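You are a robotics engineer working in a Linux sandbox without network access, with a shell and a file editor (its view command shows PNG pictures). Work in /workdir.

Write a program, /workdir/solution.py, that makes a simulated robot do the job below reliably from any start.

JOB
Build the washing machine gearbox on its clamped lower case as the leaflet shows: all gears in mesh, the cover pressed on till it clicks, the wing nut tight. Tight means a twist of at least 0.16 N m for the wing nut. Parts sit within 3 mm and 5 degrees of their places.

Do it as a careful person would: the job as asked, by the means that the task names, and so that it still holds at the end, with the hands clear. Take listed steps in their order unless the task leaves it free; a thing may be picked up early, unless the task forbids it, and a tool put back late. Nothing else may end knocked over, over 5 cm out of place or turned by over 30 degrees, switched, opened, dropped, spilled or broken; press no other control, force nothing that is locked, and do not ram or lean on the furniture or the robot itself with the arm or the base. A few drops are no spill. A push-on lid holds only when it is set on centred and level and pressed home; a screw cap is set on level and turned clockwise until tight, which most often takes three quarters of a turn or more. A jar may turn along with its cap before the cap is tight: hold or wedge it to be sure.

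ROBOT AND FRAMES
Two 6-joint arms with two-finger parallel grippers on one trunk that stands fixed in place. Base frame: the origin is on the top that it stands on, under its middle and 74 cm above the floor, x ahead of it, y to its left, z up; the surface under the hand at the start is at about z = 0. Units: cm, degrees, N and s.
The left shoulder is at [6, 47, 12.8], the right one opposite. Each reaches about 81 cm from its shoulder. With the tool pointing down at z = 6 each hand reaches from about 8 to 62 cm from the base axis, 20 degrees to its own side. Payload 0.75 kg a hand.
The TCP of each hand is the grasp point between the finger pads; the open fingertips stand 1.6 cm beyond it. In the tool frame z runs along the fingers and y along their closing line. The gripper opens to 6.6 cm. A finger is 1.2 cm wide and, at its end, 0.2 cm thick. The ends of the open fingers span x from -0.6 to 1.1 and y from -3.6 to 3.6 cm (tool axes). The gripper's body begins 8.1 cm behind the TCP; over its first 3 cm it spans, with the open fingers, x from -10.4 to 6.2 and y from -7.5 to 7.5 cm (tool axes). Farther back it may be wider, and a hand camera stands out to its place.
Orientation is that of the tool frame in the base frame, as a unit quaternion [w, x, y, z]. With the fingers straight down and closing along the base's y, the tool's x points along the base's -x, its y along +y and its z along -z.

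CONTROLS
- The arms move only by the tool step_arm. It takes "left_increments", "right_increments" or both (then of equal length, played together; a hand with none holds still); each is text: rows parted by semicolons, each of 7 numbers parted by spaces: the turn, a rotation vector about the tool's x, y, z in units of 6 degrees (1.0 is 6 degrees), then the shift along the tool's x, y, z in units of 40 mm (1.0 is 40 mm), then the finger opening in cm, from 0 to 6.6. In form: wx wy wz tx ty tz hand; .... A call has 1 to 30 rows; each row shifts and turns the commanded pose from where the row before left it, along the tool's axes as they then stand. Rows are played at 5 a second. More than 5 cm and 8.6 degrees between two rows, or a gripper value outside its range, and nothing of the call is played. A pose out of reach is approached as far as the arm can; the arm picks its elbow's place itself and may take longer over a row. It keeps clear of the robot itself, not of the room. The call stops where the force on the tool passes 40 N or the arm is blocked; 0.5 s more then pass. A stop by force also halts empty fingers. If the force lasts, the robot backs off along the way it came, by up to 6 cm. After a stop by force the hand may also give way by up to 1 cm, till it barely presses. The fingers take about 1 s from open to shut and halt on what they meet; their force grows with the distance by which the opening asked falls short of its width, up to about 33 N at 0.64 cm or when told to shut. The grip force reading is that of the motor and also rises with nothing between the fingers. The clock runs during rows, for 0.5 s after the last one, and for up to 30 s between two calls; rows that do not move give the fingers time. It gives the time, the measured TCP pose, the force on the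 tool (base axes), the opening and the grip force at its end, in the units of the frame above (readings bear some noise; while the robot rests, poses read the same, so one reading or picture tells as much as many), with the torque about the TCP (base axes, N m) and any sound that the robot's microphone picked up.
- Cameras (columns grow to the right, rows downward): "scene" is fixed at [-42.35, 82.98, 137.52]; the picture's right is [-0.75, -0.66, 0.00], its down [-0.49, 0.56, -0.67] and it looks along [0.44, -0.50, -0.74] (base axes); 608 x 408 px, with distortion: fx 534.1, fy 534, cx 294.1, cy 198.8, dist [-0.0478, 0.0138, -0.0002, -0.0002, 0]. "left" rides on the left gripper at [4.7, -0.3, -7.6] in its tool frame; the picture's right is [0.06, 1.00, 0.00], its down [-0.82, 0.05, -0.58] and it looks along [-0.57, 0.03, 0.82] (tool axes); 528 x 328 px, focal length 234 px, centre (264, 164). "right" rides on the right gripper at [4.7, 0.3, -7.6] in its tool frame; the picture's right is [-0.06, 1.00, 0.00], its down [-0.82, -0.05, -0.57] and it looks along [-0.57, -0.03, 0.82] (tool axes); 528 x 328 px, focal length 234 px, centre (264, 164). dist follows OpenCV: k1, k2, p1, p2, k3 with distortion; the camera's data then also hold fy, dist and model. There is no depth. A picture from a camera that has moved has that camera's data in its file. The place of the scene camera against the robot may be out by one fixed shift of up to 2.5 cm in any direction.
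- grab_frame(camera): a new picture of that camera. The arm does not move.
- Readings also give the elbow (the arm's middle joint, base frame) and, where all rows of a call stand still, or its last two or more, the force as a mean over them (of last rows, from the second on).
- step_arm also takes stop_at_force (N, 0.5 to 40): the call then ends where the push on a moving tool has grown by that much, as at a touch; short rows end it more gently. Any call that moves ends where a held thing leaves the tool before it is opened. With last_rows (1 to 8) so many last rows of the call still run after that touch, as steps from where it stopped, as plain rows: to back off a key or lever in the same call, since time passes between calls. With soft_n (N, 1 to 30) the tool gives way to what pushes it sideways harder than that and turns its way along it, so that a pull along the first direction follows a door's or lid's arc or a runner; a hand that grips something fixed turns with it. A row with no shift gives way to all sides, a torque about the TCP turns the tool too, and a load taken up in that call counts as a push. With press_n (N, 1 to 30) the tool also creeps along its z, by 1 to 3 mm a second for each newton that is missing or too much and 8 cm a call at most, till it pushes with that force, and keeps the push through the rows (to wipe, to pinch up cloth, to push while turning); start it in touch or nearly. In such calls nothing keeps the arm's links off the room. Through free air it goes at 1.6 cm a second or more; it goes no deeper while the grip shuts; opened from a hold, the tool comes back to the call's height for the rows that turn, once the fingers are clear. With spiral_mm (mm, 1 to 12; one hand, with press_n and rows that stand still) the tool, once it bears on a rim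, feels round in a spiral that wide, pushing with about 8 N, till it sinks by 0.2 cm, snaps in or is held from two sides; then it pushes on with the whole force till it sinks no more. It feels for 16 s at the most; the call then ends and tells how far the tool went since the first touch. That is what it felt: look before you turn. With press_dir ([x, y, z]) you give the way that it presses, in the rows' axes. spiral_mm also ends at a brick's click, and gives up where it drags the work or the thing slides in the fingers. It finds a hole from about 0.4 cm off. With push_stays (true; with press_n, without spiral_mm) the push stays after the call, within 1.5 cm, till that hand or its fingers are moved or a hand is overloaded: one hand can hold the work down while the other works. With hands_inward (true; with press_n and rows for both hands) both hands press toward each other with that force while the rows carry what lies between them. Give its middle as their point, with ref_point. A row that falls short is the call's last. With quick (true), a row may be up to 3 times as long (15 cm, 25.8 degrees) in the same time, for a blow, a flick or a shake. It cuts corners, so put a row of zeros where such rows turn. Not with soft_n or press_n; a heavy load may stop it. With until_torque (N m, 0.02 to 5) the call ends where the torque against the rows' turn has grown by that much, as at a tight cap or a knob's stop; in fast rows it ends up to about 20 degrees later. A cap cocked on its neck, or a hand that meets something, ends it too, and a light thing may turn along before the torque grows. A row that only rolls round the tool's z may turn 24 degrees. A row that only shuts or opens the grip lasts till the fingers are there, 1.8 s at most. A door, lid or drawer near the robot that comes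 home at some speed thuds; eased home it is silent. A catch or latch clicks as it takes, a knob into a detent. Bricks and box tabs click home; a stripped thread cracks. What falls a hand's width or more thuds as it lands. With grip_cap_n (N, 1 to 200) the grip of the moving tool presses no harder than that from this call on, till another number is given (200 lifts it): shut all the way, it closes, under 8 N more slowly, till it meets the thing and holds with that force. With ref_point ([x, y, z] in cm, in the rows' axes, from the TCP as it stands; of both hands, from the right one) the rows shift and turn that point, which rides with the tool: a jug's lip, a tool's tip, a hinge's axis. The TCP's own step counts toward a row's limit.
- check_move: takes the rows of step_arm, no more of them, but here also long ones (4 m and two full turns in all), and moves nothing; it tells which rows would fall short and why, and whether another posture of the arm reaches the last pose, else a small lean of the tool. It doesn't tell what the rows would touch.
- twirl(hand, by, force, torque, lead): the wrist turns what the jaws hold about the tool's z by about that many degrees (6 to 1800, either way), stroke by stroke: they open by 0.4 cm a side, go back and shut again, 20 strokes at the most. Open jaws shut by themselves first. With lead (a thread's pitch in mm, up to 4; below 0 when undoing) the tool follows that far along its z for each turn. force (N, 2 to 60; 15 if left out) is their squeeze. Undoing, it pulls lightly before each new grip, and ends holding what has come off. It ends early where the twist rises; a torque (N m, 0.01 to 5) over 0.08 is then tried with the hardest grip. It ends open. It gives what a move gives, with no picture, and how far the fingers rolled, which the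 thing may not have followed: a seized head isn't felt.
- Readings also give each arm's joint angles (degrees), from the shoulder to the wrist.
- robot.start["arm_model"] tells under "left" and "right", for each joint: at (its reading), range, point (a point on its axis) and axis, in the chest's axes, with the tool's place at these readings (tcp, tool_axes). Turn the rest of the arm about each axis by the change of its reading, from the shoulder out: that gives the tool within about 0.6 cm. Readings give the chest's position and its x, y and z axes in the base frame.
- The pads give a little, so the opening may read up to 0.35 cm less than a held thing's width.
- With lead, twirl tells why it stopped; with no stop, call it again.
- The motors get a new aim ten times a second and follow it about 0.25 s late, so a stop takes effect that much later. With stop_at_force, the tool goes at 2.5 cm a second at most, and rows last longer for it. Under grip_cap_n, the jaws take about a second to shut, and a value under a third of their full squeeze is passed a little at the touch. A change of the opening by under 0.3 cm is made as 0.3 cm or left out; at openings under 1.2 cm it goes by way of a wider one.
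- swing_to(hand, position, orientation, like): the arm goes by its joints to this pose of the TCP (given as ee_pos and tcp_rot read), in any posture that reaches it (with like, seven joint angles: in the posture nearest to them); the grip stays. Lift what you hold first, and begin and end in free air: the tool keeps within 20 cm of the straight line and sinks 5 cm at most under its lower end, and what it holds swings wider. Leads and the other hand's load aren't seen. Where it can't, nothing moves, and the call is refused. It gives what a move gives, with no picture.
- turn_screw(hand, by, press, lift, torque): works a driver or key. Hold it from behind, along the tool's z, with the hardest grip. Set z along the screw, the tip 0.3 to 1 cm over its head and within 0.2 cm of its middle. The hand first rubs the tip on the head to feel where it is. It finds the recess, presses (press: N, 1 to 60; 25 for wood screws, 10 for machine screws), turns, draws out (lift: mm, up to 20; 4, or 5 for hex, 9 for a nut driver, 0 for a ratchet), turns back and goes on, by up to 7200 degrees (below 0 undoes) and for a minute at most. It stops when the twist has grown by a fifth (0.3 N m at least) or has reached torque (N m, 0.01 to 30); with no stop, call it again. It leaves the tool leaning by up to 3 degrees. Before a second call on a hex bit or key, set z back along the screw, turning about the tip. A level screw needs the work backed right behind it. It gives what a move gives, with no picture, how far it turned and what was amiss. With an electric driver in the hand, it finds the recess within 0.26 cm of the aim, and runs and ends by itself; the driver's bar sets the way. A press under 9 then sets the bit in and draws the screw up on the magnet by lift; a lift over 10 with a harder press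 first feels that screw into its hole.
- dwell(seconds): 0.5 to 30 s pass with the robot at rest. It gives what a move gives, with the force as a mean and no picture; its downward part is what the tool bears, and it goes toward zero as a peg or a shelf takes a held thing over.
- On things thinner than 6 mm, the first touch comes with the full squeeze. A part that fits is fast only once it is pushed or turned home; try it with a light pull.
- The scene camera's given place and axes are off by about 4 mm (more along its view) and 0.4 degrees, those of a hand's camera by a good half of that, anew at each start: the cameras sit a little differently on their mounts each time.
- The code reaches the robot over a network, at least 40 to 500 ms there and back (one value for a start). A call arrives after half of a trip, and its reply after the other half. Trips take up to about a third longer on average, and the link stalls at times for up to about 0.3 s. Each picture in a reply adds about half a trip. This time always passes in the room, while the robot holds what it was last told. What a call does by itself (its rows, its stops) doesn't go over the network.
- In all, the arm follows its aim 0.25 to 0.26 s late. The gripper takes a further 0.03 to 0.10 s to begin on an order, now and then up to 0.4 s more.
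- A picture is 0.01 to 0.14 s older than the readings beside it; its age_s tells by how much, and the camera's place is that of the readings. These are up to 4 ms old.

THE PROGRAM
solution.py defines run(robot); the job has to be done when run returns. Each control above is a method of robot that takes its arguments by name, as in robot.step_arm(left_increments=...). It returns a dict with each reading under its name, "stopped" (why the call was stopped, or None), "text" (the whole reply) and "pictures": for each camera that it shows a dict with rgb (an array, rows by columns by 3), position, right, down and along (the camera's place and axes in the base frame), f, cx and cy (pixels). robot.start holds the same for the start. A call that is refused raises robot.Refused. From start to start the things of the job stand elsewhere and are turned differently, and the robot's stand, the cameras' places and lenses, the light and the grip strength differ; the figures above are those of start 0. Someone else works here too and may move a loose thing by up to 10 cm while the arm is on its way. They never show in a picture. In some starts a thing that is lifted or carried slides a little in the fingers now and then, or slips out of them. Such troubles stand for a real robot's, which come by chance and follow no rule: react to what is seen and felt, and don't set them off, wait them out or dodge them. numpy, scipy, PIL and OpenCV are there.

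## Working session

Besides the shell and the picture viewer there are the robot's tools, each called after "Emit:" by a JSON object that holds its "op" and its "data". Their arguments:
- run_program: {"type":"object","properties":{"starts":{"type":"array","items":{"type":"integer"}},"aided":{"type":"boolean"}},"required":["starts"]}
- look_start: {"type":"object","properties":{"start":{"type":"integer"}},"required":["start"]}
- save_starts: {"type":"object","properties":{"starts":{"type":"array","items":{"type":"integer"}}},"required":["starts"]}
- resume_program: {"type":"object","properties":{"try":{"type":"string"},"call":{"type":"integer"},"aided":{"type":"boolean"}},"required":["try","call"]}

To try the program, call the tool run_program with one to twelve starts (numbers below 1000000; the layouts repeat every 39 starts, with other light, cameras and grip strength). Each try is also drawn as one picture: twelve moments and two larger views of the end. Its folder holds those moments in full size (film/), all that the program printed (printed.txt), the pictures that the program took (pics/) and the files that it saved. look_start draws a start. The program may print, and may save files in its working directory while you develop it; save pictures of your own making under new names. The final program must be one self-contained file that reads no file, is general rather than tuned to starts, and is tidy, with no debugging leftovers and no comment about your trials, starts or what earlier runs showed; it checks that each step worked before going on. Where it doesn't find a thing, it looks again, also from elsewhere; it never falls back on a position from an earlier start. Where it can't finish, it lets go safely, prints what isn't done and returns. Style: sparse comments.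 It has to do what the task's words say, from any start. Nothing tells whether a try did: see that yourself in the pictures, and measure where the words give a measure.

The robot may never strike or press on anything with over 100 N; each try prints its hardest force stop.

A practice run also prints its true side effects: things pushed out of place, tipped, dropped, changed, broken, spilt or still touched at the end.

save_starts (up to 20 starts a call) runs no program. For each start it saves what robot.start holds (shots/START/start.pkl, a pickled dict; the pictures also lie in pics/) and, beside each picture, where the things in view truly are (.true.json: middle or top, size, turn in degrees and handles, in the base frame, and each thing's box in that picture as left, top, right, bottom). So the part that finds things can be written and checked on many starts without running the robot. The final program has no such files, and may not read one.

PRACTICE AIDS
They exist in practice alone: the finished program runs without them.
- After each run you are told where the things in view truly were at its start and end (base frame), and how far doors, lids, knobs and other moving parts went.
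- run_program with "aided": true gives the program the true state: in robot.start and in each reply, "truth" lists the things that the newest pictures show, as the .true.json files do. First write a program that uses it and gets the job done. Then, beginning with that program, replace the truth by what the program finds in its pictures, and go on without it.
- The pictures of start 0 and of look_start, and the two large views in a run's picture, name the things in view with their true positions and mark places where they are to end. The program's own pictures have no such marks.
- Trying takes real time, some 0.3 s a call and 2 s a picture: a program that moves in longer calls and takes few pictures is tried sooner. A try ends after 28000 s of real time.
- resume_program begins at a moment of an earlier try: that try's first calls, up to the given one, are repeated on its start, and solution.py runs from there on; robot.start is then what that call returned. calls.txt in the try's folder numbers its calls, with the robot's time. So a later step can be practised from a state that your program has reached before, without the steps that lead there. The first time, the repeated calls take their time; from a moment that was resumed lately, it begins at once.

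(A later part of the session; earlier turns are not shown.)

```bash
cd /workdir; ls; wc -l src/*.py dev/*.py build.py; cat build.py; cat dev/dbg.py
```

```text
build.py
dev
pics
runs
shots
solution.py
src
src_014
src_016
start0
tmp
   105 src/a_geom.py
   108 src/b_shape.py
   217 src/c_parts.py
   251 src/d_view.py
   206 src/e_arm.py
   139 src/f_bench.py
    70 src/f_fallen.py
   132 src/g_plan.py
   718 src/h_job.py
    12 dev/calls.py
    13 dev/crop.py
    72 dev/dbg.py
    26 dev/e1.py
    13 dev/e2.py
    30 dev/e3.py
    20 dev/e4.py
    36 dev/e5.py
    22 dev/e6.py
    11 dev/e7.py
    39 dev/e8.py
    27 dev/e9.py
     6 dev/ed.py
   159 dev/explib.py
   112 dev/geo.py
    55 dev/models.py
    14 dev/mont.py
    35 dev/off.py
    26 dev/plot.py
    14 dev/show.py
    34 dev/t_fallen.py
    34 dev/x1.py
    16 dev/x2.py
    13 build.py
  2785 total
"""build.py [final | dev [checkpoint.pkl] [extra.py]]"""
import sys, glob, base64, zlib
s = ''.join(open(f).read() for f in sorted(glob.glob('/workdir/src/*.py')))
if 'final' in sys.argv:
    s = ''.join(l for l in s.splitlines(True) if not l.rstrip().endswith('#dbg'))
else:
    for a in sys.argv[1:]:
        if a.endswith('.pkl'): s += '\nRESUME = %r\n' % base64.b64encode(zlib.compress(open(a, 'rb').read()))
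        if a.endswith('.py'): s += open(a).read()
    s += open('/workdir/dev/dbg.py').read()
compile(s, 'solution.py', 'exec')
open('/workdir/solution.py', 'w').write(s)
print(len(s.splitlines()), 'lines')


import pickle, traceback, time, base64, zlib, io
LOG = []
np.set_printoptions(precision=2, suppress=True, linewidth=200)
TRUTH = {}
OUT = open('say.txt', 'w')
def note(tag, **k):
    if 'reply' in k: k['reply'] = {a: b for a, b in k['reply'].items() if a not in ('pictures', 'truth')}
    LOG.append(dict(tag=tag, **k))
def say(*a):
    print('[%d %.0fs]' % (SPY.n, SPY.t), *a, file=OUT, flush=True)
def truth_gap(kind, T, case=None):
    """truth less estimate (relative to the case if given): x y z, yaw, true tilt"""
    c = [t for t in TRUTH.get('now') or [] if kind.name in t['name']]
    if not c: return ''
    mid = apply(T, [0, 0, kind.height / 2])
    t = min(c, key=lambda t: norm(mid - t['centre']))
    d, y = t['centre'] - mid, t['yaw'] - yaw_of(T)
    if case is not None and 'case' in TRUTH:
        d[:2] -= np.array(TRUTH['case']['centre'][:2]) - case[:2, 3]; y -= wrap(TRUTH['case']['yaw'] - yaw_of(case), 180)
    return '{T %s yaw %.0f tilt %s/%.1f foot %s}' % (d, wrap(y, kind.period), t['tilt'], tilt_of(T), t['foot_top_z'][0])
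def sample(job, kind, near, views, before):
    def pack(v): return dict(rgb=v.rgb.astype(np.uint8), f=v.f, cx=v.centre[0] + .5, cy=v.centre[1] + .5, arm=v.arm.name, q=v.q, width=v.width, tool=v.tool, camera=v.camera)
    b = io.BytesIO(); _P(b, 2).dump((job, SPY.n, TRUTH))
    pics = [e for e in LOG if e['tag'] == 'pic'][-2:]
    pickle.dump(dict(job=b.getvalue(), kind=kind.name, near=near, views=[pack(v) for v in views], before=before and [pack(v) for v in before], truth=sum((e['truth'] or [] for e in pics), [])), open('sample_%d.pkl' % SPY.n, 'wb'))
def extra_text(r):
    return [l for l in r['text'].split('\n') if not l.startswith(('t:', 'left_', 'right_', 'chest', 'left joints', 'right joints'))]
class Spy:
    def __init__(s, robot): s.robot = robot; s.start = robot.start; s.Refused = robot.Refused; s.n = 0; s.t = 0
    def __getattr__(s, name):
        f = getattr(s.robot, name)
        def g(**k):
            try: r = f(**k)
            except s.Refused as e:
                s.n += 1; say('REFUSED', name, e); raise
            s.n += 1; s.t = r.get('t', s.t)
            if name == 'grab_frame':
                note('pic', n=s.n, cam=k['camera'], pic=r['pictures'][k['camera']], truth=r.get('truth'))
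                TRUTH['now'] = r.get('truth')
                for t in r.get('truth') or []:
                    if 'lower case' in t['name']: TRUTH['case'] = t
            elif extra_text(r) or r['stopped']: say('TEXT', r['stopped'], extra_text(r))
            return r
        return g
class _P(pickle.Pickler):
    def persistent_id(s, o):
        if isinstance(o, Kind): return 'K' + [k for k, v in globals().items() if v is o][0]
        if isinstance(o, Spy): return 'KSPY'
        if isinstance(o, type) and globals().get(o.__name__) is o and o.__module__ == Job.__module__: return 'K' + o.__name__
class _U(pickle.Unpickler):
    def persistent_load(s, k): return globals()[k[1:]]
def checkpoint(job, tag=''):
    b = io.BytesIO(); _P(b, 2).dump((job, SPY.n, TRUTH))
    open('ck_%d.pkl' % SPY.n, 'wb').write(b.getvalue())
    say('==== checkpoint', tag or job.todo[0].name)
def _restore(self, robot):
    job, SPY.n, t = _U(io.BytesIO(zlib.decompress(base64.b64decode(RESUME)))).load(); TRUTH.update(t)
    self.__dict__.update(job.__dict__)
if 'RESUME' in globals(): Job.__init__ = _restore
_run = run
def run(robot):
    global SPY
    SPY = Spy(robot)
    note('start', start={k: v for k, v in robot.start.items()})
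    t0 = time.time()
    try: _run(SPY)
    except Exception as e: say(traceback.format_exc()); print('EXC', repr(e))
    finally:
        print('wall %.0f cpu %.0f pics %d' % (time.time() - t0, time.process_time(), sum(e['tag'] == 'pic' for e in LOG)))
        pickle.dump(LOG, open('log.pkl', 'wb'))
```

```bash
cd /workdir; cat src/a_geom.py src/b_shape.py src/c_parts.py
```

```text
import copy
import itertools
import operator
import re

import cv2
import numpy as np
from scipy.spatial import ConvexHull
from scipy.spatial.transform import Rotation

# ---------------------------------------------------------------- poses (cm, degrees)

UP = np.array([0., 0., 1.])
DOWN = np.diag([-1., 1., -1.])
TIP = np.array([0.35, 0., 1.56])  # midway between the fingertips, in the tool frame
norm, inv, first = np.linalg.norm, np.linalg.inv, operator.itemgetter(0)


def rot(v):
    return cv2.Rodrigues(np.radians(np.asarray(v, float)))[0]


def unrot(R):
    return Rotation.from_matrix(R).as_rotvec(degrees=True)


def rx(a):
    return rot([a, 0, 0])


def ry(a):
    return rot([0, a, 0])


def rz(a):
    return rot([0, 0, a])


def frame(p=(0, 0, 0), R=np.eye(3)):
    T = np.eye(4)
    T[:3, :3], T[:3, 3] = R, p
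    return T


def upright(p, yaw=0.0):
    return frame(p, rz(yaw))


def turned(yaw):
    return frame(R=rz(yaw))


def about(p, R):
    return frame(p - R @ p, R)


def apply(T, P):
    return np.asarray(P, float) @ T[:3, :3].T + T[:3, 3]


def nudge(T, d):
    return T @ frame(d[3:], rot(d[:3]))


def gap(A, B):
    """The turn and shift, in A's axes, that lead from A to B."""
    D = inv(A) @ B
    return np.r_[unrot(D[:3, :3]), D[:3, 3]]


def raised(T, dz):
    return frame([0, 0, dz]) @ T


def bearing(v):
    return np.degrees(np.arctan2(v[1], v[0]))


def heading(a):
    return rz(a)[:, 0]


def yaw_of(T):
    return bearing([T[0, 0] + T[1, 1], T[1, 0] - T[0, 1]])


def acos(x):
    return np.degrees(np.arccos(np.clip(x, -1, 1)))


def tilt_of(T):
    return acos(T[2, 2])


def wrap(a, period=360.0):
    return (a + period / 2) % period - period / 2


def unit(v):
    return v / (norm(v, axis=-1, keepdims=True) + 1e-12)


def camera_frame(picture):
    axes = np.c_[picture['right'], picture['down'], picture['along']]
    return frame(picture['position'], Rotation.from_matrix(axes).as_matrix())


# ---------------------------------------------------------------- shapes

class Shape:
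    """A rigid part made of upright tubes and convex blocks, with points along its edges."""

    def __init__(self, step=0.25):
        self.step = step
        self.rows, self.tubes, self.blocks, self.sides = [], [], [], []

    def add(self, P, T, n1=0.0, n2=0.0):
        self.rows.append(np.hstack([np.broadcast_to(v, P.shape) for v in (P, T, n1, n2)]))

    def count(self, length):
        return max(1, int(round(length / self.step)))

    def circle(self, r, z, x=0.0, y=0.0):
        n = max(12, self.count(2 * np.pi * r))
        a = 2 * np.pi * (np.arange(n) + 0.5) / n
        c, s = np.cos(a), np.sin(a)
        self.add(np.c_[x + r * c, y + r * s, z + 0 * a], np.c_[-s, c, 0 * a])

    def line(self, a, b, n1=0.0, n2=0.0):
        """With two face normals, the line counts only where it is an outline."""
        a, b = np.array(a, float), np.array(b, float)
        n = self.count(norm(b - a))
        self.add(a + np.outer((np.arange(n) + 0.5) / n, b - a), unit(b - a), n1, n2)

    def square(self, half, z):
        for k in range(4):
            self.line(rz(90 * k) @ [half, -half, z], rz(90 * k) @ [half, half, z])

    def tube(self, r, z0, z1, bore=0.0, x=0.0, y=0.0, show='top foot side bore'):
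        self.tubes.append([x, y, r, bore, z0, z1])
        if 'top' in show:
            self.circle(r, z1, x, y)
        if 'foot' in show:
            self.circle(r, z0, x, y)
        if 'bore' in show and bore:
            self.circle(bore, z1, x, y)
        if 'side' in show:
            n = self.count(z1 - z0)
            self.sides += [[x, y, z0 + (z1 - z0) * (k + 0.5) / n, r] for k in range(n)]

    def block(self, corners, crease=None):
        """crease: least angle between two faces for their edge to show; None for no edges."""
        V = np.array(corners, float)
        hull = ConvexHull(V)
        E = hull.equations
        self.blocks.append(np.unique(E.round(5), axis=0))
        if crease is None:
            return
        for i, others in enumerate(hull.neighbors):
            for j in others[others > i]:
                cos = E[i, :3] @ E[j, :3]
                a, b = V[np.intersect1d(hull.simplices[i], hull.simplices[j])]
                if cos > 0.9995 or norm(a - b) < 0.5 * self.step:
                    continue
                self.line(a, b, *(() if cos < np.cos(np.radians(crease)) else (E[i, :3], E[j, :3])))

    def done(self):
        self.rows = np.vstack(self.rows + [np.zeros((0, 12))])
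        self.tubes = np.array(self.tubes).reshape(-1, 6)
        self.sides = np.array(self.sides).reshape(-1, 4)
        self.starts = np.cumsum([0] + [len(b) for b in self.blocks[:-1]])
        self.planes = np.vstack(self.blocks) if self.blocks else None
        return self

    def hides(self, eye, P, margin=-0.02):
        """Which of the points P lie behind this shape, grown by margin, as seen from eye."""
        D = P - eye
        hidden = np.zeros(len(P), bool)
        if len(self.tubes):
            x, y, r, bore, z0, z1 = self.tubes.T[:, :, None]
            dz = np.where(abs(D[:, 2]) < 1e-9, 1e-9, D[:, 2])
            ta, tb = (z0 - margin - eye[2]) / dz, (z1 + margin - eye[2]) / dz
            a = D[:, 0] ** 2 + D[:, 1] ** 2 + 1e-12
            mid = ((x - eye[0]) * D[:, 0] + (y - eye[1]) * D[:, 1]) / a
            miss = (x - eye[0]) ** 2 + (y - eye[1]) ** 2 - a * mid ** 2
            outer = np.sqrt(np.maximum((r + margin) ** 2 - miss, 0) / a)
            inner = np.sqrt(np.maximum((bore - margin) ** 2 * (bore > 0) - miss, 0) / a)
            lo = np.maximum(np.maximum(np.minimum(ta, tb), mid - outer), 0)
            hi = np.minimum(np.minimum(np.maximum(ta, tb), mid + outer), 1)
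            hidden |= ((lo < hi) & ((lo < mid - inner) | (hi > mid + inner))).any(0)
        if self.planes is not None:
            slope = self.planes[:, :3] @ D.T
            slope[abs(slope) < 1e-9] = 1e-9
            t = (margin - self.planes[:, :3] @ eye - self.planes[:, 3])[:, None] / slope
            lo = np.maximum.reduceat(np.where(slope < 0, t, 0), self.starts)
            hi = np.minimum.reduceat(np.where(slope > 0, t, 1), self.starts)
            hidden |= (np.maximum(lo, 0) < np.minimum(hi, 1)).any(0)
        return hidden

    def edges(self, eye):
        """All edge points with their directions, and which of them show from eye."""
        P, T, n1, n2 = np.hsplit(self.rows, 4)
        on = (n1 * (eye - P)).sum(1) * (n2 * (eye - P)).sum(1) <= 0
        if len(self.sides):
            C, r = self.sides[:, :3], self.sides[:, 3:]
            v = (eye - C) * [1, 1, 0]
            cos = np.minimum(r / (norm(v, axis=1, keepdims=True) + 1e-9), 1)
            out, across = r * cos * unit(v), r * np.sqrt(1 - cos ** 2) * np.cross(UP, unit(v))
            P = np.vstack([P, C + out + across, C + out - across])
            T = np.vstack([T, np.tile(UP, (2 * len(C), 1))])
            on = np.r_[on, cos[:, 0] < 0.6, cos[:, 0] < 0.6]
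        on[on] = ~self.hides(eye, P[on])
        return P, T, on


def box(x, y, z0, z1):
    return [[a, b, z] for a in (x, -x) for b in (y, -y) for z in (z0, z1)]


def add_teeth(s, count, root, tip, root_half, tip_half):
    ridge = [[r, 0, z] for r in (root, tip) for z in (0, 1.6)]
    flanks = [[r, k * w, z] for r, w in ((root, root_half), (tip, tip_half))
              for k in (1, -1) for z in (0.4, 1.2)]
    for k in range(count):
        s.block(np.array(ridge + flanks) @ rz(360 * k / count).T, crease=100)


def case_shape(whole):
    s = Shape()
    s.tube(5.5, 1.6, 3.0, 4.38)
    s.tube(5.5, 1.6, 2.2, show='')
    s.circle(4.38, 2.2)
    s.tube(0.295, 2.85, 4.12)
    if whole:
        s.block(box(8.39, 6.38, 0.05, 0.95), crease=120)
        for k in (1, -1):
            s.tube(0.29, 3.0, 5.53, x=6.3 * k)
            s.block(np.add(box(1.0, 0.895, 0.95, 3.0), [6.2 * k, 0, 0]))
            s.line([7.2 * k, -0.5, 3.0], [7.2 * k, 0.5, 3.0])
            for j in (1, -1):
                s.circle(0.414, 1.16, 7.7 * k, 5.7 * j)
                s.line([5.6 * k, 0.895 * j, 3.0], [6.8 * k, 0.895 * j, 3.0])
    return s.done()


def drive_shape(whole):
    s = Shape(0.12)
    s.tube(0.295, 0.62, 1.89)
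    if whole:
        s.block(box(0.818, 0.818, 0, 0.62), crease=60)
    return s.done()


def carrier_shape(whole):
    s = Shape(0.2)
    s.tube(4.2, 0, 0.78, 1.2, show='top foot side')
    if whole:
        s.square(0.824, 0.78)
        for k in range(4):
            s.block(np.add(box(0.24, 1.3, 0, 0.78), [1.064, 0, 0]) @ rz(90 * k).T)
            s.tube(0.393, 0.78, 3.0, 0, *3.01 * heading(90 * k)[:2])
    return s.done()


def planet_shape(whole):
    s = Shape(0.12)
    s.tube(1.22, 0, 1.6, show='top foot')
    s.tube(0.9, 1.6, 2.4, 0.42, show='top side bore')
    s.circle(0.42, 0)
    if whole:
        add_teeth(s, 12, 1.0, 1.71, 0.24, 0.04)
    return s.done()


def sun_shape(whole):
    s = Shape(0.12)
    s.tube(1.22, 0, 1.6, show='top foot')
    s.tube(0.6, 1.6, 4.55)
    s.tube(0.392, 4.55, 6.8, show='side foot')
    s.tube(0.392, 6.8, 7.8, show='side foot')
    s.tube(0.325, 7.8, 8.0, show='top')
    if whole:
        add_teeth(s, 12, 1.0, 1.71, 0.25, 0.06)
    return s.done()


def blank(r, height, bore=0.0):
    """A disc that only hides what lies behind it."""
    s = Shape()
    s.tube(r, 0, height, bore, show='')
    return s.done()


def ears_shape(height):
    s = Shape(0.15)
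    for x in (6.3, -6.3):
        s.tube(0.9, 0, height, 0.417, x, show='top side bore')
    return s.done()


def ring_shape(whole):
    s = Shape()
    s.tube(5.486, 0, 1.6, 4.774)
    if whole:
        add_teeth(s, 36, 4.82, 4.3, 0.273, 0.097)
        for x in (6.3, -6.3):
            s.tube(0.897, 0, 1.6, 0.418, x)
    return s.done()


def cover_shape(whole):
    s = Shape(0.2)
    s.tube(5.485, 0, 1.3)
    s.tube(1.397, 1.3, 2.7, 0.619)
    if whole:
        for x in (6.3, -6.3):
            s.tube(0.9, 0, 0.7, 0.417, x)
        for a, y in itertools.product(range(30, 360, 60), (0.1, -0.1)):
            s.line(rz(a) @ [2.5, y, 1.35], rz(a) @ [4.8, y, 1.35])
    return s.done()


def pulley_shape(whole):
    s = Shape(0.2)
    s.tube(4.5, 0, 1.15, 3.385, show='top foot bore')
    s.tube(4.5, 0, 0.6, show='')
    s.circle(3.385, 0.6)
    s.tube(1.49, 0.6, 2.2, 0.412)
    return s.done()


def nut_shape(whole):
    s = Shape(0.12)
    s.tube(0.85, 0, 1.2, 0.42)
    if whole:
        wing = (0.68, 0.08), (1.3, 0.37), (2.05, 1.21), (2.05, 2.19), (1.43, 2.19), (0.68, 1.03)
        for k in (1, -1):
            s.block([[k * x, y, z] for x, z in wing for y in (0.168, -0.168)], crease=70)
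    return s.done()


def finger_shape(width):
    """Both fingers in the tool frame; their outlines near the tips are the only edges."""
    s = Shape(0.1)
    blade = [[0.82, 0.04, 1.56], [-0.1, 0.04, 1.56], [0.82, 0.2, 1.56], [-0.1, 0.2, 1.56],
             [2.03, 0.56, -4.05], [1.97, 2.6, -4.05], [-2.83, 0.72, -7.15], [-2.83, 2.8, -7.15],
             [1.57, 0.8, -7.15], [1.57, 2.9, -7.15]]
    profile = (2.03, -4.05), (2.62, -4.6), (2.77, -4.95), (2.67, -5.45), (2.32, -5.9), (1.87, -6.05)
    knuckle = [[x, y - 0.09 * z, z] for x, z in profile for y in (0.24, 2.03)]
    outline = [[-1.15, 0.31, -1.845], [-0.08, 0.04, 1.53], [0.82, 0.065, 1.57],
               [0.82, 0.2, 1.57], [1.34, 1.32, -1.0]]
    for k in (1, -1):
        a, b, c = ((np.array(v) + [0, width / 2, 0.26]) * [1, k, 1] for v in (blade, knuckle, outline))
        s.block(a)
        s.block(b)
        for i in (0, 1, 3):
            s.line(c[i], c[i + 1])
    return s.done()


class Kind:
    """period: its symmetry in degrees. least: the share of its edges that a sighting must show.
    faces: circles (radius, height) on its flat tops. tint: their log red/green, blue/green and
    brightness against the bench, and the spread of each."""

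    def __init__(self, name, build, radius, height, period, least, faces, tint):
        self.name, self.radius, self.height, self.period, self.least = name, radius, height, period, least
        self.shape, self.round = build(True), build(False)
        self.level, self.ears = faces[0][1], None
        self.skin = np.array([r * heading(a) + z * UP for r, z in faces for a in range(15, 360, 30)])
        self.around = np.array([(radius + 0.6) * heading(a) for a in range(0, 360, 20)])
        self.tint = np.reshape(tint, (2, 3))
        self.waists, self.rests = [], [(0, 0)]
        self.middle = self.shape.rows[:, 2].mean() * UP

    def handling(self, width, holds, seat, entries):
        """holds: fingertip places, each with the way the hand faces. seat: the height of its foot in
        the gearbox. entries: the heights above that at which it goes onto something."""
        self.width, self.holds, self.seat, self.entries = width, holds, seat, entries

    def righting(self, waists, tipping, sides):
        """waists: (width, height, facings) at which it can be held from any side.
        tipping: the tilt from which it falls back on its foot. sides: the tilts at which it lies still."""
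        self.waists = waists
        self.rests = [(tilt, (tilt / 10) ** 2) for tilt in np.linspace(0, tipping, 4)]
        self.rests += [(tilt, 20 + tilt / 10) for tilt in sides]

    def lowest(self, T):
        return apply(T, self.shape.rows[:, :3])[:, 2].min()

    def extent(self, T):
        """The upright cylinder round the part at T: x, y, radius, top."""
        P, middle = apply(T, self.shape.rows[:, :3]), apply(T, self.height / 2 * UP)[:2]
        return (*middle, norm(P[:, :2] - middle, axis=1).max(), P[:, 2].max())


def by_the_hub(z):
    return [(z * UP, a) for a in range(0, 360, 15)]


GREY = 0.5, 0.2, 0.3, 0.2, 0.2, 0.9
CASE = Kind('lower case', case_shape, 10.5, 5.4, 180, 0.62, [(4.95, 3.0), (3.0, 2.2)], GREY)
DRIVE = Kind('square drive', drive_shape, 1.2, 1.9, 90, 0.4, [(0.55, 0.62)], GREY)
CARRIER = Kind('planet carrier', carrier_shape, 4.2, 3.1, 90, 0.56, [(3.8, 0.78), (1.9, 0.78)],
               (0.65, -0.5, 0.3, 0.22, 0.35, 0.9))
PLANET = Kind('planet gear', planet_shape, 1.7, 2.4, 30, 0.39, [(0.65, 2.4)], (0.55, 0.05, 0.5, 0.2, 0.2, 0.5))
SUN = Kind('sun gear shaft', sun_shape, 1.7, 8.0, 30, 0.4, [(0.9, 1.6)], (0.45, 0.2, 0.0, 0.22, 0.2, 1.2))
RING = Kind('ring gear', ring_shape, 7.2, 1.6, 180, 0.4, [(5.13, 1.6)], (1.25, -0.45, -0.1, 0.5, 0.6, 1.0))
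COVER = Kind('cover', cover_shape, 7.2, 2.7, 180, 0.62, [(5.0, 1.3), (3.0, 1.3)], GREY)
PULLEY = Kind('belt pulley', pulley_shape, 4.5, 2.2, 1, 0.58, [(4.0, 1.15), (1.0, 2.2)],
              (0.5, 0.25, -0.75, 0.2, 0.2, 0.55))
NUT = Kind('wing nut', nut_shape, 2.1, 2.2, 180, 0.48, [(0.64, 1.2)], (0.7, -0.9, 0.1, 0.3, 0.65, 1.0))

RING.ears = [(ears_shape(1.6), frame()), (blank(5.6, 1.65, 4.3), frame())]
COVER.ears = [(ears_shape(0.7), frame()), (blank(5.6, 1.35), frame())]
CARRIER.handling(5.04, [(2.128 * heading(a) + 1.15 * UP, a + b) for a in range(45, 360, 90) for b in (0, 180)],
                 2.2, [1.95, 0.65])
PLANET.handling(1.77, by_the_hub(1.82), 3.0, [2.3])
SUN.handling(1.2, by_the_hub(3.0), 3.0, [2.4, 1.6])
RING.handling(1.19, [(4.89 * heading(a) + 0.55 * UP, a + 2 * wrap(a, 180)) for a in range(45, 360, 90)],
              3.0, [8.0, 1.6])
COVER.handling(2.79, [(1.6 * UP, 22.5 + a) for a in range(0, 360, 45)], 4.6, [6.4, 3.0])
PULLEY.handling(2.98, by_the_hub(1.0), 7.6, [3.4])
NUT.handling(1.7, [(0.35 * UP, 0), (0.35 * UP, 180)], 10.55, [0.45])
PLANET.righting([(3.3, 0.8, range(15, 360, 30))], 33, [90, 135])
SUN.righting([(1.2, 3.2, range(0, 360, 15))], 24, [102])
NUT.righting([(4.1, 1.6, (90, 270)), (1.7, 0.6, (0, 180))], 35, [125])
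ORDER = [CARRIER] + [PLANET] * 4 + [SUN, RING, COVER, PULLEY, NUT]
KEYED = CARRIER, RING, COVER
KINDS = CASE, RING, COVER, PULLEY, CARRIER, PLANET, NUT, SUN
```

```bash
cd /workdir; cat src/d_view.py src/e_arm.py
```

```text
# ---------------------------------------------------------------- pictures

class Fit:
    """A pose, how well the picture pins it down, and the share of the model's edges that were found."""

    def __init__(self, pose, information=None, score=0.0, length=0.0):
        self.pose, self.information, self.score, self.length = pose, information, score, length


def pad(layers, reach):
    return np.pad(layers, ((0, 0), (reach, reach), (reach, reach)))


class View:
    """One picture of a hand camera. A body is a list of shapes, each with its pose in the body."""

    def __init__(self, picture, arm):
        self.arm, self.q, self.width = arm, arm.q, arm.width
        self.f, self.centre = picture['f'], np.array([picture['cx'], picture['cy']]) - 0.5
        self.rgb = picture['rgb'].astype(np.float32)
        self.size = np.array(self.rgb.shape[1::-1])
        self.fingers = finger_shape(self.width)
        self.screens = []
        self.place()
        smooth = cv2.GaussianBlur(20 * np.sqrt(self.rgb + 10), (0, 0), 0.6)
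        self.gx, self.gy = (cv2.Scharr(smooth, -1, *d) / 32 for d in ((1, 0), (0, 1)))
        xx, xy, yy = ((a * b).sum(2) for a, b in itertools.combinations_with_replacement((self.gx, self.gy), 2))
        self.faint = max(2.0, 2.6 * np.sqrt(np.percentile(xx + yy, 40)))
        strength = (xx + yy) / (xx + yy + (1.3 * self.faint) ** 2)
        self.slants = np.stack([
            cv2.GaussianBlur(((c * c * xx + 2 * c * s * xy + s * s * yy) / (xx + yy + 1e-3)) ** 4 * strength, (0, 0), 1.0)
            for c, s, _ in (heading(a).astype(np.float32) for a in range(0, 180, 15))])
        red, green, blue = np.log(cv2.GaussianBlur(self.rgb, (0, 0), 0.8) + 3).transpose(2, 0, 1)
        self.colour = np.dstack([red - green, blue - green, green])

    def place(self):
        self.tool = self.arm.tool(self.q)
        self.camera = self.tool @ self.arm.mount()
        self.eye = self.camera[:3, 3]

    def behind(self, body, T):
        """This view, with the body at T hiding what lies behind it."""
        view = copy.copy(self)
        view.screens = self.screens + [(shape, T @ at) for shape, at in body]
        return view

    def pixels(self, P):
        C = (P - self.eye) @ self.camera[:3, :3]
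        return self.centre + self.f * C[..., :2] / np.maximum(C[..., 2:], 0.1)

    def on_level(self, uv, z):
        ray = np.concatenate([(uv - self.centre) / self.f, 1 + 0 * uv[..., :1]], -1) @ self.camera[:3, :3].T
        return self.eye + ray * (z - self.eye[2]) / np.minimum(ray[..., 2:], -0.05)

    def shows(self, P):
        uv = self.pixels(P)
        on = ((uv > 3) & (uv < self.size - 4)).all(1)
        for shape, T in [(self.fingers, self.tool)] + self.screens:
            on[on] = ~shape.hides(apply(inv(T), self.eye), apply(inv(T), P[on]), 0.15)
        return on

    def outline(self, body, T, screened=True):
        """The body's edge points that show, in its frame, each with the piece of edge it stands for."""
        eye = apply(inv(T), self.eye)
        points, pieces = [], []
        for i, (shape, at) in enumerate(body):
            P, D, on = shape.edges(apply(inv(at), eye))
            P, D = apply(at, P), shape.step * D @ at[:3, :3].T
            for other, there in body[:i] + body[i + 1:]:
                on[on] = ~other.hides(apply(inv(there), eye), apply(inv(there), P[on]))
            if screened:
                on[on] = self.shows(apply(T, P[on]))
            points.append(P[on])
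            pieces.append(D[on])
        return np.vstack(points), np.vstack(pieces)

    def project(self, P, D, T):
        uv = self.pixels(apply(T, P))
        along = self.pixels(apply(T, P + D)) - uv
        return uv, unit(along)[:, ::-1] * [-1, 1], np.minimum(norm(along, axis=1) / 4, 1)

    def crossings(self, uv, normal, sigma):
        """For each point, the way to the picture's edge across it, and how sure that is."""
        steps = np.arange(-np.ceil(6 * sigma) - 1, np.ceil(6 * sigma) + 2) / 2
        Q = (uv[:, None] + steps[:, None] * normal[:, None]).astype(np.float32)
        gx, gy = (cv2.remap(g, Q[..., 0], Q[..., 1], cv2.INTER_CUBIC) for g in (self.gx, self.gy))
        nx, ny = normal.T[:, :, None, None]
        across, along = norm(gx * nx + gy * ny, axis=2), norm(gy * nx - gx * ny, axis=2)[:, 1:-1]
        a, b, c = across[:, :-2], across[:, 1:-1], across[:, 2:]
        peak = (b > a) & (b >= c)
        at = steps[1:-1] + 0.25 * peak * (a - c) / np.minimum(a - 2 * b + c, -1e-6)
        odds = peak * b ** 4 / (b ** 4 + self.faint ** 4)
        odds = odds * np.exp(-(2 * along / (b + 1e-6)) ** 2 - 0.5 * (at / sigma) ** 2)
        total = odds.sum(1)
        return (odds * at).sum(1) / (total + 1e-9), 1.3 * total / (total + 0.3)

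    def votes(self, padded, P, D, T, reach):
        """How much of these edges meets the picture's, for each slide of up to reach pixels, and their sum."""
        uv, normal, weight = self.project(P, D, T)
        bins = np.round(bearing(normal.T) / 15).astype(int) % 12
        corner = np.clip(np.round(uv), 0, self.size - 1).astype(int)
        votes = np.zeros((2 * reach + 1,) * 2, np.float32)
        for k, (u, v), w in zip(bins, corner, weight.astype(np.float32)):
            votes += w * padded[k, v:v + 2 * reach + 1, u:u + 2 * reach + 1]
        return votes, weight.sum()

    def search(self, body, poses, reach, screened=True):
        """The poses, each slid sideways by up to reach pixels to where it matches best; best first."""
        padded, found = pad(self.slants, reach), []
        for T in poses:
            P, D = self.outline(body, T, screened)
            if len(P) < 10:
                continue
            votes, total = self.votes(padded, P, D, T, reach)
            row, column = np.unravel_index(votes.argmax(), votes.shape)
            middle = apply(T, P.mean(0))
            shift = self.on_level(self.pixels(middle) + [column - reach, row - reach], middle[2]) - middle
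            found.append((-votes.max() / (total + 2), frame(shift) @ T))
        return [T for _, T in sorted(found, key=first)]

    def pull(self, P, D, T, sigma):
        """What the picture's edges tell of a pose: information, its gradient, edges found, edges sought."""
        uv, normal, weight = self.project(P, D, T)
        way, sure = self.crossings(uv, normal, sigma)
        J = np.array([((self.pixels(apply(nudge(T, 1e-3 * e), P)) - uv) * normal).sum(1) for e in np.eye(6)]) / 1e-3
        weighted = J * weight * sure / sigma ** 2
        self.drawn = uv, sure #dbg
        return weighted @ J.T, weighted @ way, weight @ sure, weight.sum()

    def fit(self, body, T, expected, covariance, sigmas=(2.2, 1.5, 1.0, 0.7, 0.6), screened=True, others=()):
        prior = inv(covariance)
        for k, sigma in enumerate(np.repeat(sigmas, 3)):
            if k % 4 == 0:
                outlines = [(view, *view.outline(body, T, screened)) for view in (self, *others)]
                if min(len(P) for _, P, _ in outlines) < 10:
                    return Fit(T)
            information, gradient, found, sought = map(sum, zip(*(view.pull(P, D, T, sigma) for view, P, D in outlines)))
            T = nudge(T, np.linalg.solve(information + prior, gradient + prior @ gap(T, expected)))
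        fit = Fit(T, information, found / (sought + 1), 4 * sought)
        fit.drawn = self.drawn #dbg
        return fit

    def eared(self, kind, T):
        """Ear edges that are found where this pose has them, less those that are not."""
        P, D = self.outline(kind.ears, T)
        if len(P) < 5:
            return 0.0
        uv, normal, weight = self.project(P, D, T)
        return weight @ (self.crossings(uv, normal, 0.8)[1] - 0.35)

    def by_ears(self, kind, T, span=90):
        """Teeth and ribs repeat; only the ears tell how a ring or a cover is turned."""
        turns = [a for a in range(-120, 121, 10 if kind is RING else 60) if -span < a <= span]
        return T @ turned(max(turns, key=lambda a: self.eared(kind, T @ turned(a)) + 3 * (a == 0)))

    def match(self, kind, T, covariance):
        """Find a part near T: first its round edges, then how it is turned, then all of it."""
        spread = np.sqrt(np.r_[np.diag(covariance)[:3], np.diag(T[:3, :3] @ covariance[3:, 3:] @ T[:3, :3].T)])
        scale = self.f / norm(T[:3, 3] - self.eye)
        reach = int(np.clip(2.5 * max(spread[3:5]) * scale + 3, 6, 36))
        step = 1.5 * self.f / (scale ** 2 * kind.radius)
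        depths = step * np.arange(-int(2 * spread[5] / step), int(2 * spread[5] / step) + 1)
        plain, whole = [(kind.round, frame())], [(kind.shape, frame())]
        turn = max(1.0, min(kind.period / 6, 110 / (scale * kind.radius)))
        span = min(kind.period / 2, max(15, 3 * spread[2]))
        fits = []
        for start in self.search(plain, [raised(T, dz) for dz in depths], reach)[:1]:
            start = self.fit(plain, start, T, covariance, (2.2, 1.2)).pose
            spun = [start @ turned(a) for a in np.arange(-span, span, turn)]
            starts = self.search(whole, spun, 2)[:2] if span < 30 or not kind.ears else []
            for start in starts + (self.search(kind.ears, spun, 2)[:2] + [start] if kind.ears else []):
                Z = rz(yaw_of(inv(T) @ start))
                both = np.kron(np.eye(2), Z)
                loose = both.T @ covariance @ both + np.diag([0, 0, 25, 0, 0, 0])
                fits.append(self.fit(whole, start, T @ frame(R=Z), loose, (1.5, 1.0, 0.7, 0.6)))

        def merit(fit):
            if not kind.ears:
                return fit.score
            return fit.score + 0.02 * self.eared(kind, fit.pose) - 0.06 * (abs(yaw_of(inv(T) @ fit.pose)) > 5 + spread[2])

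        return max(fits or [Fit(T)], key=merit)

    def bench_colour(self):
        """The commonest hue of the picture beside the fingers, and its brightness."""
        uv = np.mgrid[4:self.size[0] - 4:5, 4:self.size[1] - 4:5].reshape(2, -1).T
        uv = uv[self.shows(self.on_level(uv, 0))]
        colours = self.colour[uv[:, 1], uv[:, 0]]
        near = norm(colours[::20, None, :2] - colours[:, :2], axis=2) < 0.1
        return np.median(colours[near[near.sum(1).argmax()]], axis=0)

    def likeness(self, tint):
        return np.exp(-0.5 * (((self.colour - self.arm.bench - tint[0]) / tint[1]) ** 2).sum(2) ** 2)

    def sample(self, layer, P):
        uv = np.clip(np.round(self.pixels(P)), 0, self.size - 1).astype(int)
        return layer[uv[..., 1], uv[..., 0]]

    def grid(self):
        return np.mgrid[0:self.size[1]:2, 0:self.size[0]:2][::-1].transpose(1, 2, 0)

    def clear(self):
        """1 for each pixel that the fingers leave free."""
        places = self.on_level(self.grid(), 0)
        return np.kron(self.shows(places.reshape(-1, 3)).reshape(places.shape[:2]), np.ones((2, 2), np.float32))

    def strange(self, kind, bodies, area):
        """The edge maps without what lies outside an area of the bench, what is not this kind's colour,
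        and what the bodies, each with its pose and a margin, account for."""
        inside = np.kron(area(self.on_level(self.grid(), 0)), np.ones((2, 2), np.float32))
        keep = cv2.erode(self.clear() * inside, np.ones((9, 9)))
        if kind not in (SUN, COVER):  # bare metal mirrors what is round it
            keep *= cv2.dilate(self.likeness(kind.tint * [[1, 1, 1], [1.5, 1.5, 2]]), np.ones((5, 5)))
        for body, T, margin in bodies:
            P, D = self.outline(body, T)
            ends = [np.round(self.pixels(apply(T, P + k * D))).astype(np.int32) for k in (-0.5, 0.5)]
            stroke = 2 + int(2 * margin * self.f / norm(T[:3, 3] - self.eye))
            cv2.polylines(keep, list(np.stack(ends, 1)), False, 0, stroke)
        return self.slants * keep

    def candidates(self, kinds):
        """Places on the bench that have a part's colour, with the bench's colour round them."""
        grid, clear = self.grid(), self.clear()
        bench = clear * self.likeness([[0, 0, -0.2], [0.25, 0.25, 1.2]])
        for kind in kinds:
            like = clear * self.likeness(kind.tint)
            skip = 1 if kind.radius < 3 else 2
            places = self.on_level(grid[::skip, ::skip], kind.level).reshape(-1, 3) * [1, 1, 0]
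            places = places[norm(places - self.eye, axis=1) < 2 * self.eye[2]]
            score = np.ones(len(places))
            for layer, points in ((like, kind.skin), (bench, kind.around)):
                hits, seen = self.sample(np.dstack([layer, clear]), places[:, None] + points).mean(1).T
                score = score * hits / np.maximum(seen, 0.6)
                places, score = places[score > 0.3], score[score > 0.3]
            for _ in range(6 if kind.radius < 3 else 2):
                if len(score):
                    best = places[score.argmax()]
                    self.colour_score = score.max() #dbg
                    yield kind, best
                    apart = norm(places - best, axis=1) > 1.3 * kind.radius
                    places, score = places[apart], score[apart]

    def coloured(self, kind, T):
        """The share of the part's top that has its hue; the hand's shadow may darken it."""
        P = apply(T, kind.skin)
        on = self.shows(P) & ~kind.shape.hides(apply(inv(T), self.eye), kind.skin)
        shade = 3 if norm(T[:3, 3] - self.eye) < 20 else 1
        like = self.likeness(kind.tint * [[1, 1, 1], [1, 1, shade]])
        return self.sample(like, P[on]).sum() / max(on.sum(), len(on) / 3)


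# ---------------------------------------------------------------- the arms

class Trouble(Exception):
    """A step did not work, but may the next time."""


class Hopeless(Exception):
    """The job cannot be finished."""


class Arm:
    """One arm. Its joints stick and sag, so it is told to go a little beyond where it should."""

    LOW = np.array([-170, -100, 4, -165, 12, -166])
    HIGH = np.array([170, 68, 172, 165, 122, 166])
    STIFF = np.array([75, 460, 400, 135, 65, 18])  # N cm a degree
    # Spread of what the readings miss: joint zeros, the camera's mount, bending, the bench's height.
    SPREAD = np.array([1.5, 1.5, 2, 2.5, 2.5, 3, 0.25, 0.25, 0.25, 0.25, 0.25, 0.25,
                       0.6, 0.6, 0.6, 0.4, 0.1])

    def __init__(self, robot, name):
        self.robot, self.name = robot, name
        self.inward = 1 if name == 'right' else -1
        self.shoulder = np.array([6, -47 * self.inward, 12.8])
        self.error = np.zeros(len(self.SPREAD))
        self.trail = np.zeros((2, 6))
        self.opening = 6.6
        self.heard, self.failed = [], []
        self.take(robot.start)
        self.aim = self.bench = self.load = None
        self.nominal_mount = inv(self.forward(self.q)) @ camera_frame(robot.start['pictures'][name])

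    def take(self, reply):
        self.reply = reply
        self.listen(reply)
        self.width = reply[self.name + '_width']
        turn = Rotation.from_quat(np.roll(reply[self.name + '_tcp_rot'], -1))
        self.q = self.inverse(frame(reply[self.name + '_ee_pos'], turn.as_matrix()))

    def listen(self, reply):
        self.heard += re.findall('[a-z]+', str(reply.get('heard') or ''))

    def forward(self, q):
        upper = rz(q[0]) @ ry(q[1])
        fore = upper @ ry(q[2])
        hand = fore @ rz(q[3]) @ ry(q[4]) @ rz(q[5])
        return frame(self.shoulder + upper @ [5.955, 0, 30] + 30 * fore[:, 2] + 19.97 * hand[:, 2], hand)

    def inverse(self, T):
        wrist = T[:3, 3] - 19.97 * T[:3, 2] - self.shoulder
        waist, d, upper = bearing(wrist), norm(wrist), 30.585
        lift = bearing([wrist[2], norm(wrist[:2])]) - acos((upper ** 2 + d * d - 900) / (2 * upper * d))
        elbow = acos((d * d - upper ** 2 - 900) / (60 * upper))
        M = (rz(waist) @ ry(lift + elbow)).T @ T[:3, :3]
        return np.array([waist, lift - 11.227, elbow + 11.227,
                         bearing(M[:, 2]), acos(M[2, 2]), bearing(M[2] * [-1, 1, 1])])

    @staticmethod
    def levers(q):
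        """How far the upper arm, the forearm and the hand point outward."""
        hand = ry(q[1] + q[2]) @ rz(q[3]) @ ry(q[4])
        return np.sin(np.radians(q[1] + 11.2)), np.sin(np.radians(q[1] + q[2])), hand[0, 2]

    def offsets(self, q, error):
        upper, fore, hand = self.levers(q)
        return error[:6] + [0, error[12] * upper + error[13] * fore, error[14] * fore, 0, error[15] * hand, 0]

    def tool(self, q=None, error=None):
        """Where the tool truly is at these readings."""
        q = self.q if q is None else q
        error = self.error if error is None else error
        return raised(self.forward(q + self.offsets(q, error)), error[16])

    def mount(self, error=None):
        return nudge(frame(), (self.error if error is None else error)[6:12]) @ self.nominal_mount

    def joints(self, T):
        q = self.inverse(raised(T, -self.error[16]))
        return q - self.offsets(q - self.offsets(q, self.error), self.error)

    def allows(self, q, spare=0.0):
        return q[2] > 24 + 2 * spare and np.all((q > self.LOW + spare) & (q < self.HIGH - spare))

    def sticking(self, q):
        """Reading less aim, for each joint as it turns backward (row 0) and forward (row 1)."""
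        upper, fore, hand = self.levers(q)
        sag = np.array([0, 1.15 * upper + 0.75 * fore + 0.1 * hand, 0.33 * fore + 0.1 * hand, 0, 0.2 * hand, 0])
        grip = np.array([0.17, 0.35, 0.25, 0.15, 0.2, 0.22]) + 0.58 * abs(sag)
        return np.array([sag + grip, sag - grip]) + self.trail

    def give(self, q, force):
        """How far the joints give under a force at the fingertips."""
        tip = apply(self.forward(q), TIP)
        J = np.array([apply(self.forward(q + 0.01 * e), TIP) - tip for e in np.eye(6)]) / np.radians(0.01)
        return J @ force / self.STIFF

    def attitude(self, T):
        R = rz(-bearing(T[:3, 3] - self.shoulder)) @ T[:3, :3] @ DOWN
        return Rotation.from_matrix(R).as_euler('YXZ', degrees=True)

    def pose(self, azimuth, radius, z, attitude=(0, 0, 0)):
        R = rz(azimuth) @ Rotation.from_euler('YXZ', attitude, degrees=True).as_matrix() @ DOWN
        return frame(self.shoulder * [1, 1, 0] + radius * heading(azimuth) + z * UP, R)

    def line(self, A, B, step):
        """Poses along a straight line, bent outward where it would come near the arm's base."""
        a, b = A[:3, 3] - self.shoulder, B[:3, 3] - self.shoulder
        ea, eb = self.attitude(A), self.attitude(B)
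        turn = norm(eb - ea + [0, 0, bearing(b) - bearing(a)])
        n = int(np.ceil(max(norm(b - a) / step, turn / min(7, 5 * step), 0.01)))
        least = min(norm(a[:2]), norm(b[:2]), 32)
        poses = []
        for t in np.arange(1, n + 1) / n:
            p = a + t * (b - a)
            poses.append(self.pose(bearing(p), max(norm(p[:2]), least), p[2] + self.shoulder[2], ea + t * (eb - ea)))
        return poses

    def call(self, control, **options):
        self.take(getattr(self.robot, control)(**options))
        note('call', arm=self.name, control=control, options=options, reply=self.reply, q=self.q, aim=self.aim) #dbg
        if self.reply['stopped'] or 'out of reach' in self.reply['text']:
            self.aim = None
            raise Trouble('the %s arm stopped: %s' % (self.name, self.reply['stopped'] or 'out of reach'))
        if self.emptied():
            raise Trouble('the %s has slipped out' % self.load.kind.name)

    def emptied(self):
        return self.load and self.width < self.load.grip.width - 0.8

    def text(self, rows):
        return {self.name + '_increments': '; '.join(
            ' '.join('%.5f' % v for v in (*row[:3] / 6, *row[3:] / 4, self.opening)) for row in rows)}

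    def send(self, rows, **options):
        for i in range(0, len(rows), 30):
            self.call('step_arm', **self.text(rows[i:i + 30]), **options)

    def anchor(self, afresh=False):
        """Rows count from the robot's last aim; set that outright where it is unknown or may have drifted."""
        if self.aim is None or afresh:
            aim = self.forward(self.q - self.sticking(self.q).mean(0)) if self.aim is None else self.aim
            try:
                self.call('swing_to', hand=self.name, position=aim[:3, 3].tolist(),
                          orientation=np.roll(Rotation.from_matrix(aim[:3, :3]).as_quat(), 1).tolist(),
                          like=self.reply[self.name + '_joint angles'])
                self.aim = aim
            except self.robot.Refused:
                self.aim = self.forward(self.q) if self.aim is None else self.aim

    def follow(self, poses, push=0.0, relax=True, **options):
        """Go through these true poses, with a downward push in N at each. Relaxed, the arm does not creep on."""
        self.anchor()
        path = [self.joints(T) for T in poses]
        if not all(self.allows(q, -3) for q in path):
            raise Trouble('a pose is beyond the %s arm' % self.name)
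        aims, q, way, run = [], self.q, np.zeros(6), np.zeros(6)
        for goal, force in zip(path, np.broadcast_to(push, len(path))):
            back, ahead = self.sticking(goal)
            way = np.clip(way + (goal - q) / 0.06, -1, 1)
            q, run = goal, goal - q + run * (run * (goal - q) >= 0)
            calm = goal - (back + ahead) / 2
            aims.append(calm + way * (back - ahead) / 2 + (self.give(goal, -force * UP) if force else 0))
        rows = []
        for aim in aims + (aims[-1:] * 4 + [calm] if relax else aims[-1:]):
            T = self.forward(aim)
            d = gap(self.aim, T)
            n = int(np.ceil(max(norm(d[:3]) / 8.4, norm(d[3:]) / 4.9, 0.01)))
            rows += [np.r_[d[:3], rot(-d[:3] * k / n) @ d[3:]] / n for k in range(n)]
            self.aim = T
        self.send(rows, **options)
        note('follow', arm=self.name, goal=goal, q=self.q, aim=aims[-1], run=run, push=push, relax=relax, way=way, trail=self.trail.copy()) #dbg
        for j in np.flatnonzero(relax * abs(run) > 0.4):
            rates = np.where([run[j] < 0, run[j] > 0], 0.22, 0.1)
            self.trail[:, j] = np.clip(self.trail[:, j] + rates * np.clip(self.q[j] - q[j], -0.4, 0.4), -0.6, 0.6)

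    def move(self, *goals, step=2.0, **options):
        poses = [self.tool()]
        for goal in goals:
            poses += self.line(poses[-1], goal, step) + [goal] * int(norm(gap(poses[-1], goal)[3:]) > 3)
        self.follow(poses[1:], **options)

    def rest(self):
        self.follow([self.tool()], relax=False)

    def miss(self, goal, point=TIP):
        return apply(self.tool(), point) - apply(goal, point)

    def settle(self, goal, point=TIP, within=0.08):
        for _ in range(4):
            miss = self.miss(goal, point)
            if norm(miss[:2]) < within and abs(miss[2]) < 2 * within and norm(gap(self.tool(), goal)[:3]) < 1:
                break
            self.move(goal)
            within *= 1.15

    def roll(self, by):
        self.anchor()
        n = int(abs(by) / 23.9) + 1
        self.aim = self.aim @ turned(by)
        self.send([np.array([0, 0, by / n, 0, 0, 0])] * n)

    def jaws(self, opening, wait=1):
        self.opening = min(opening, 6.6)
        self.send([np.zeros(6)] * (1 + wait))
```

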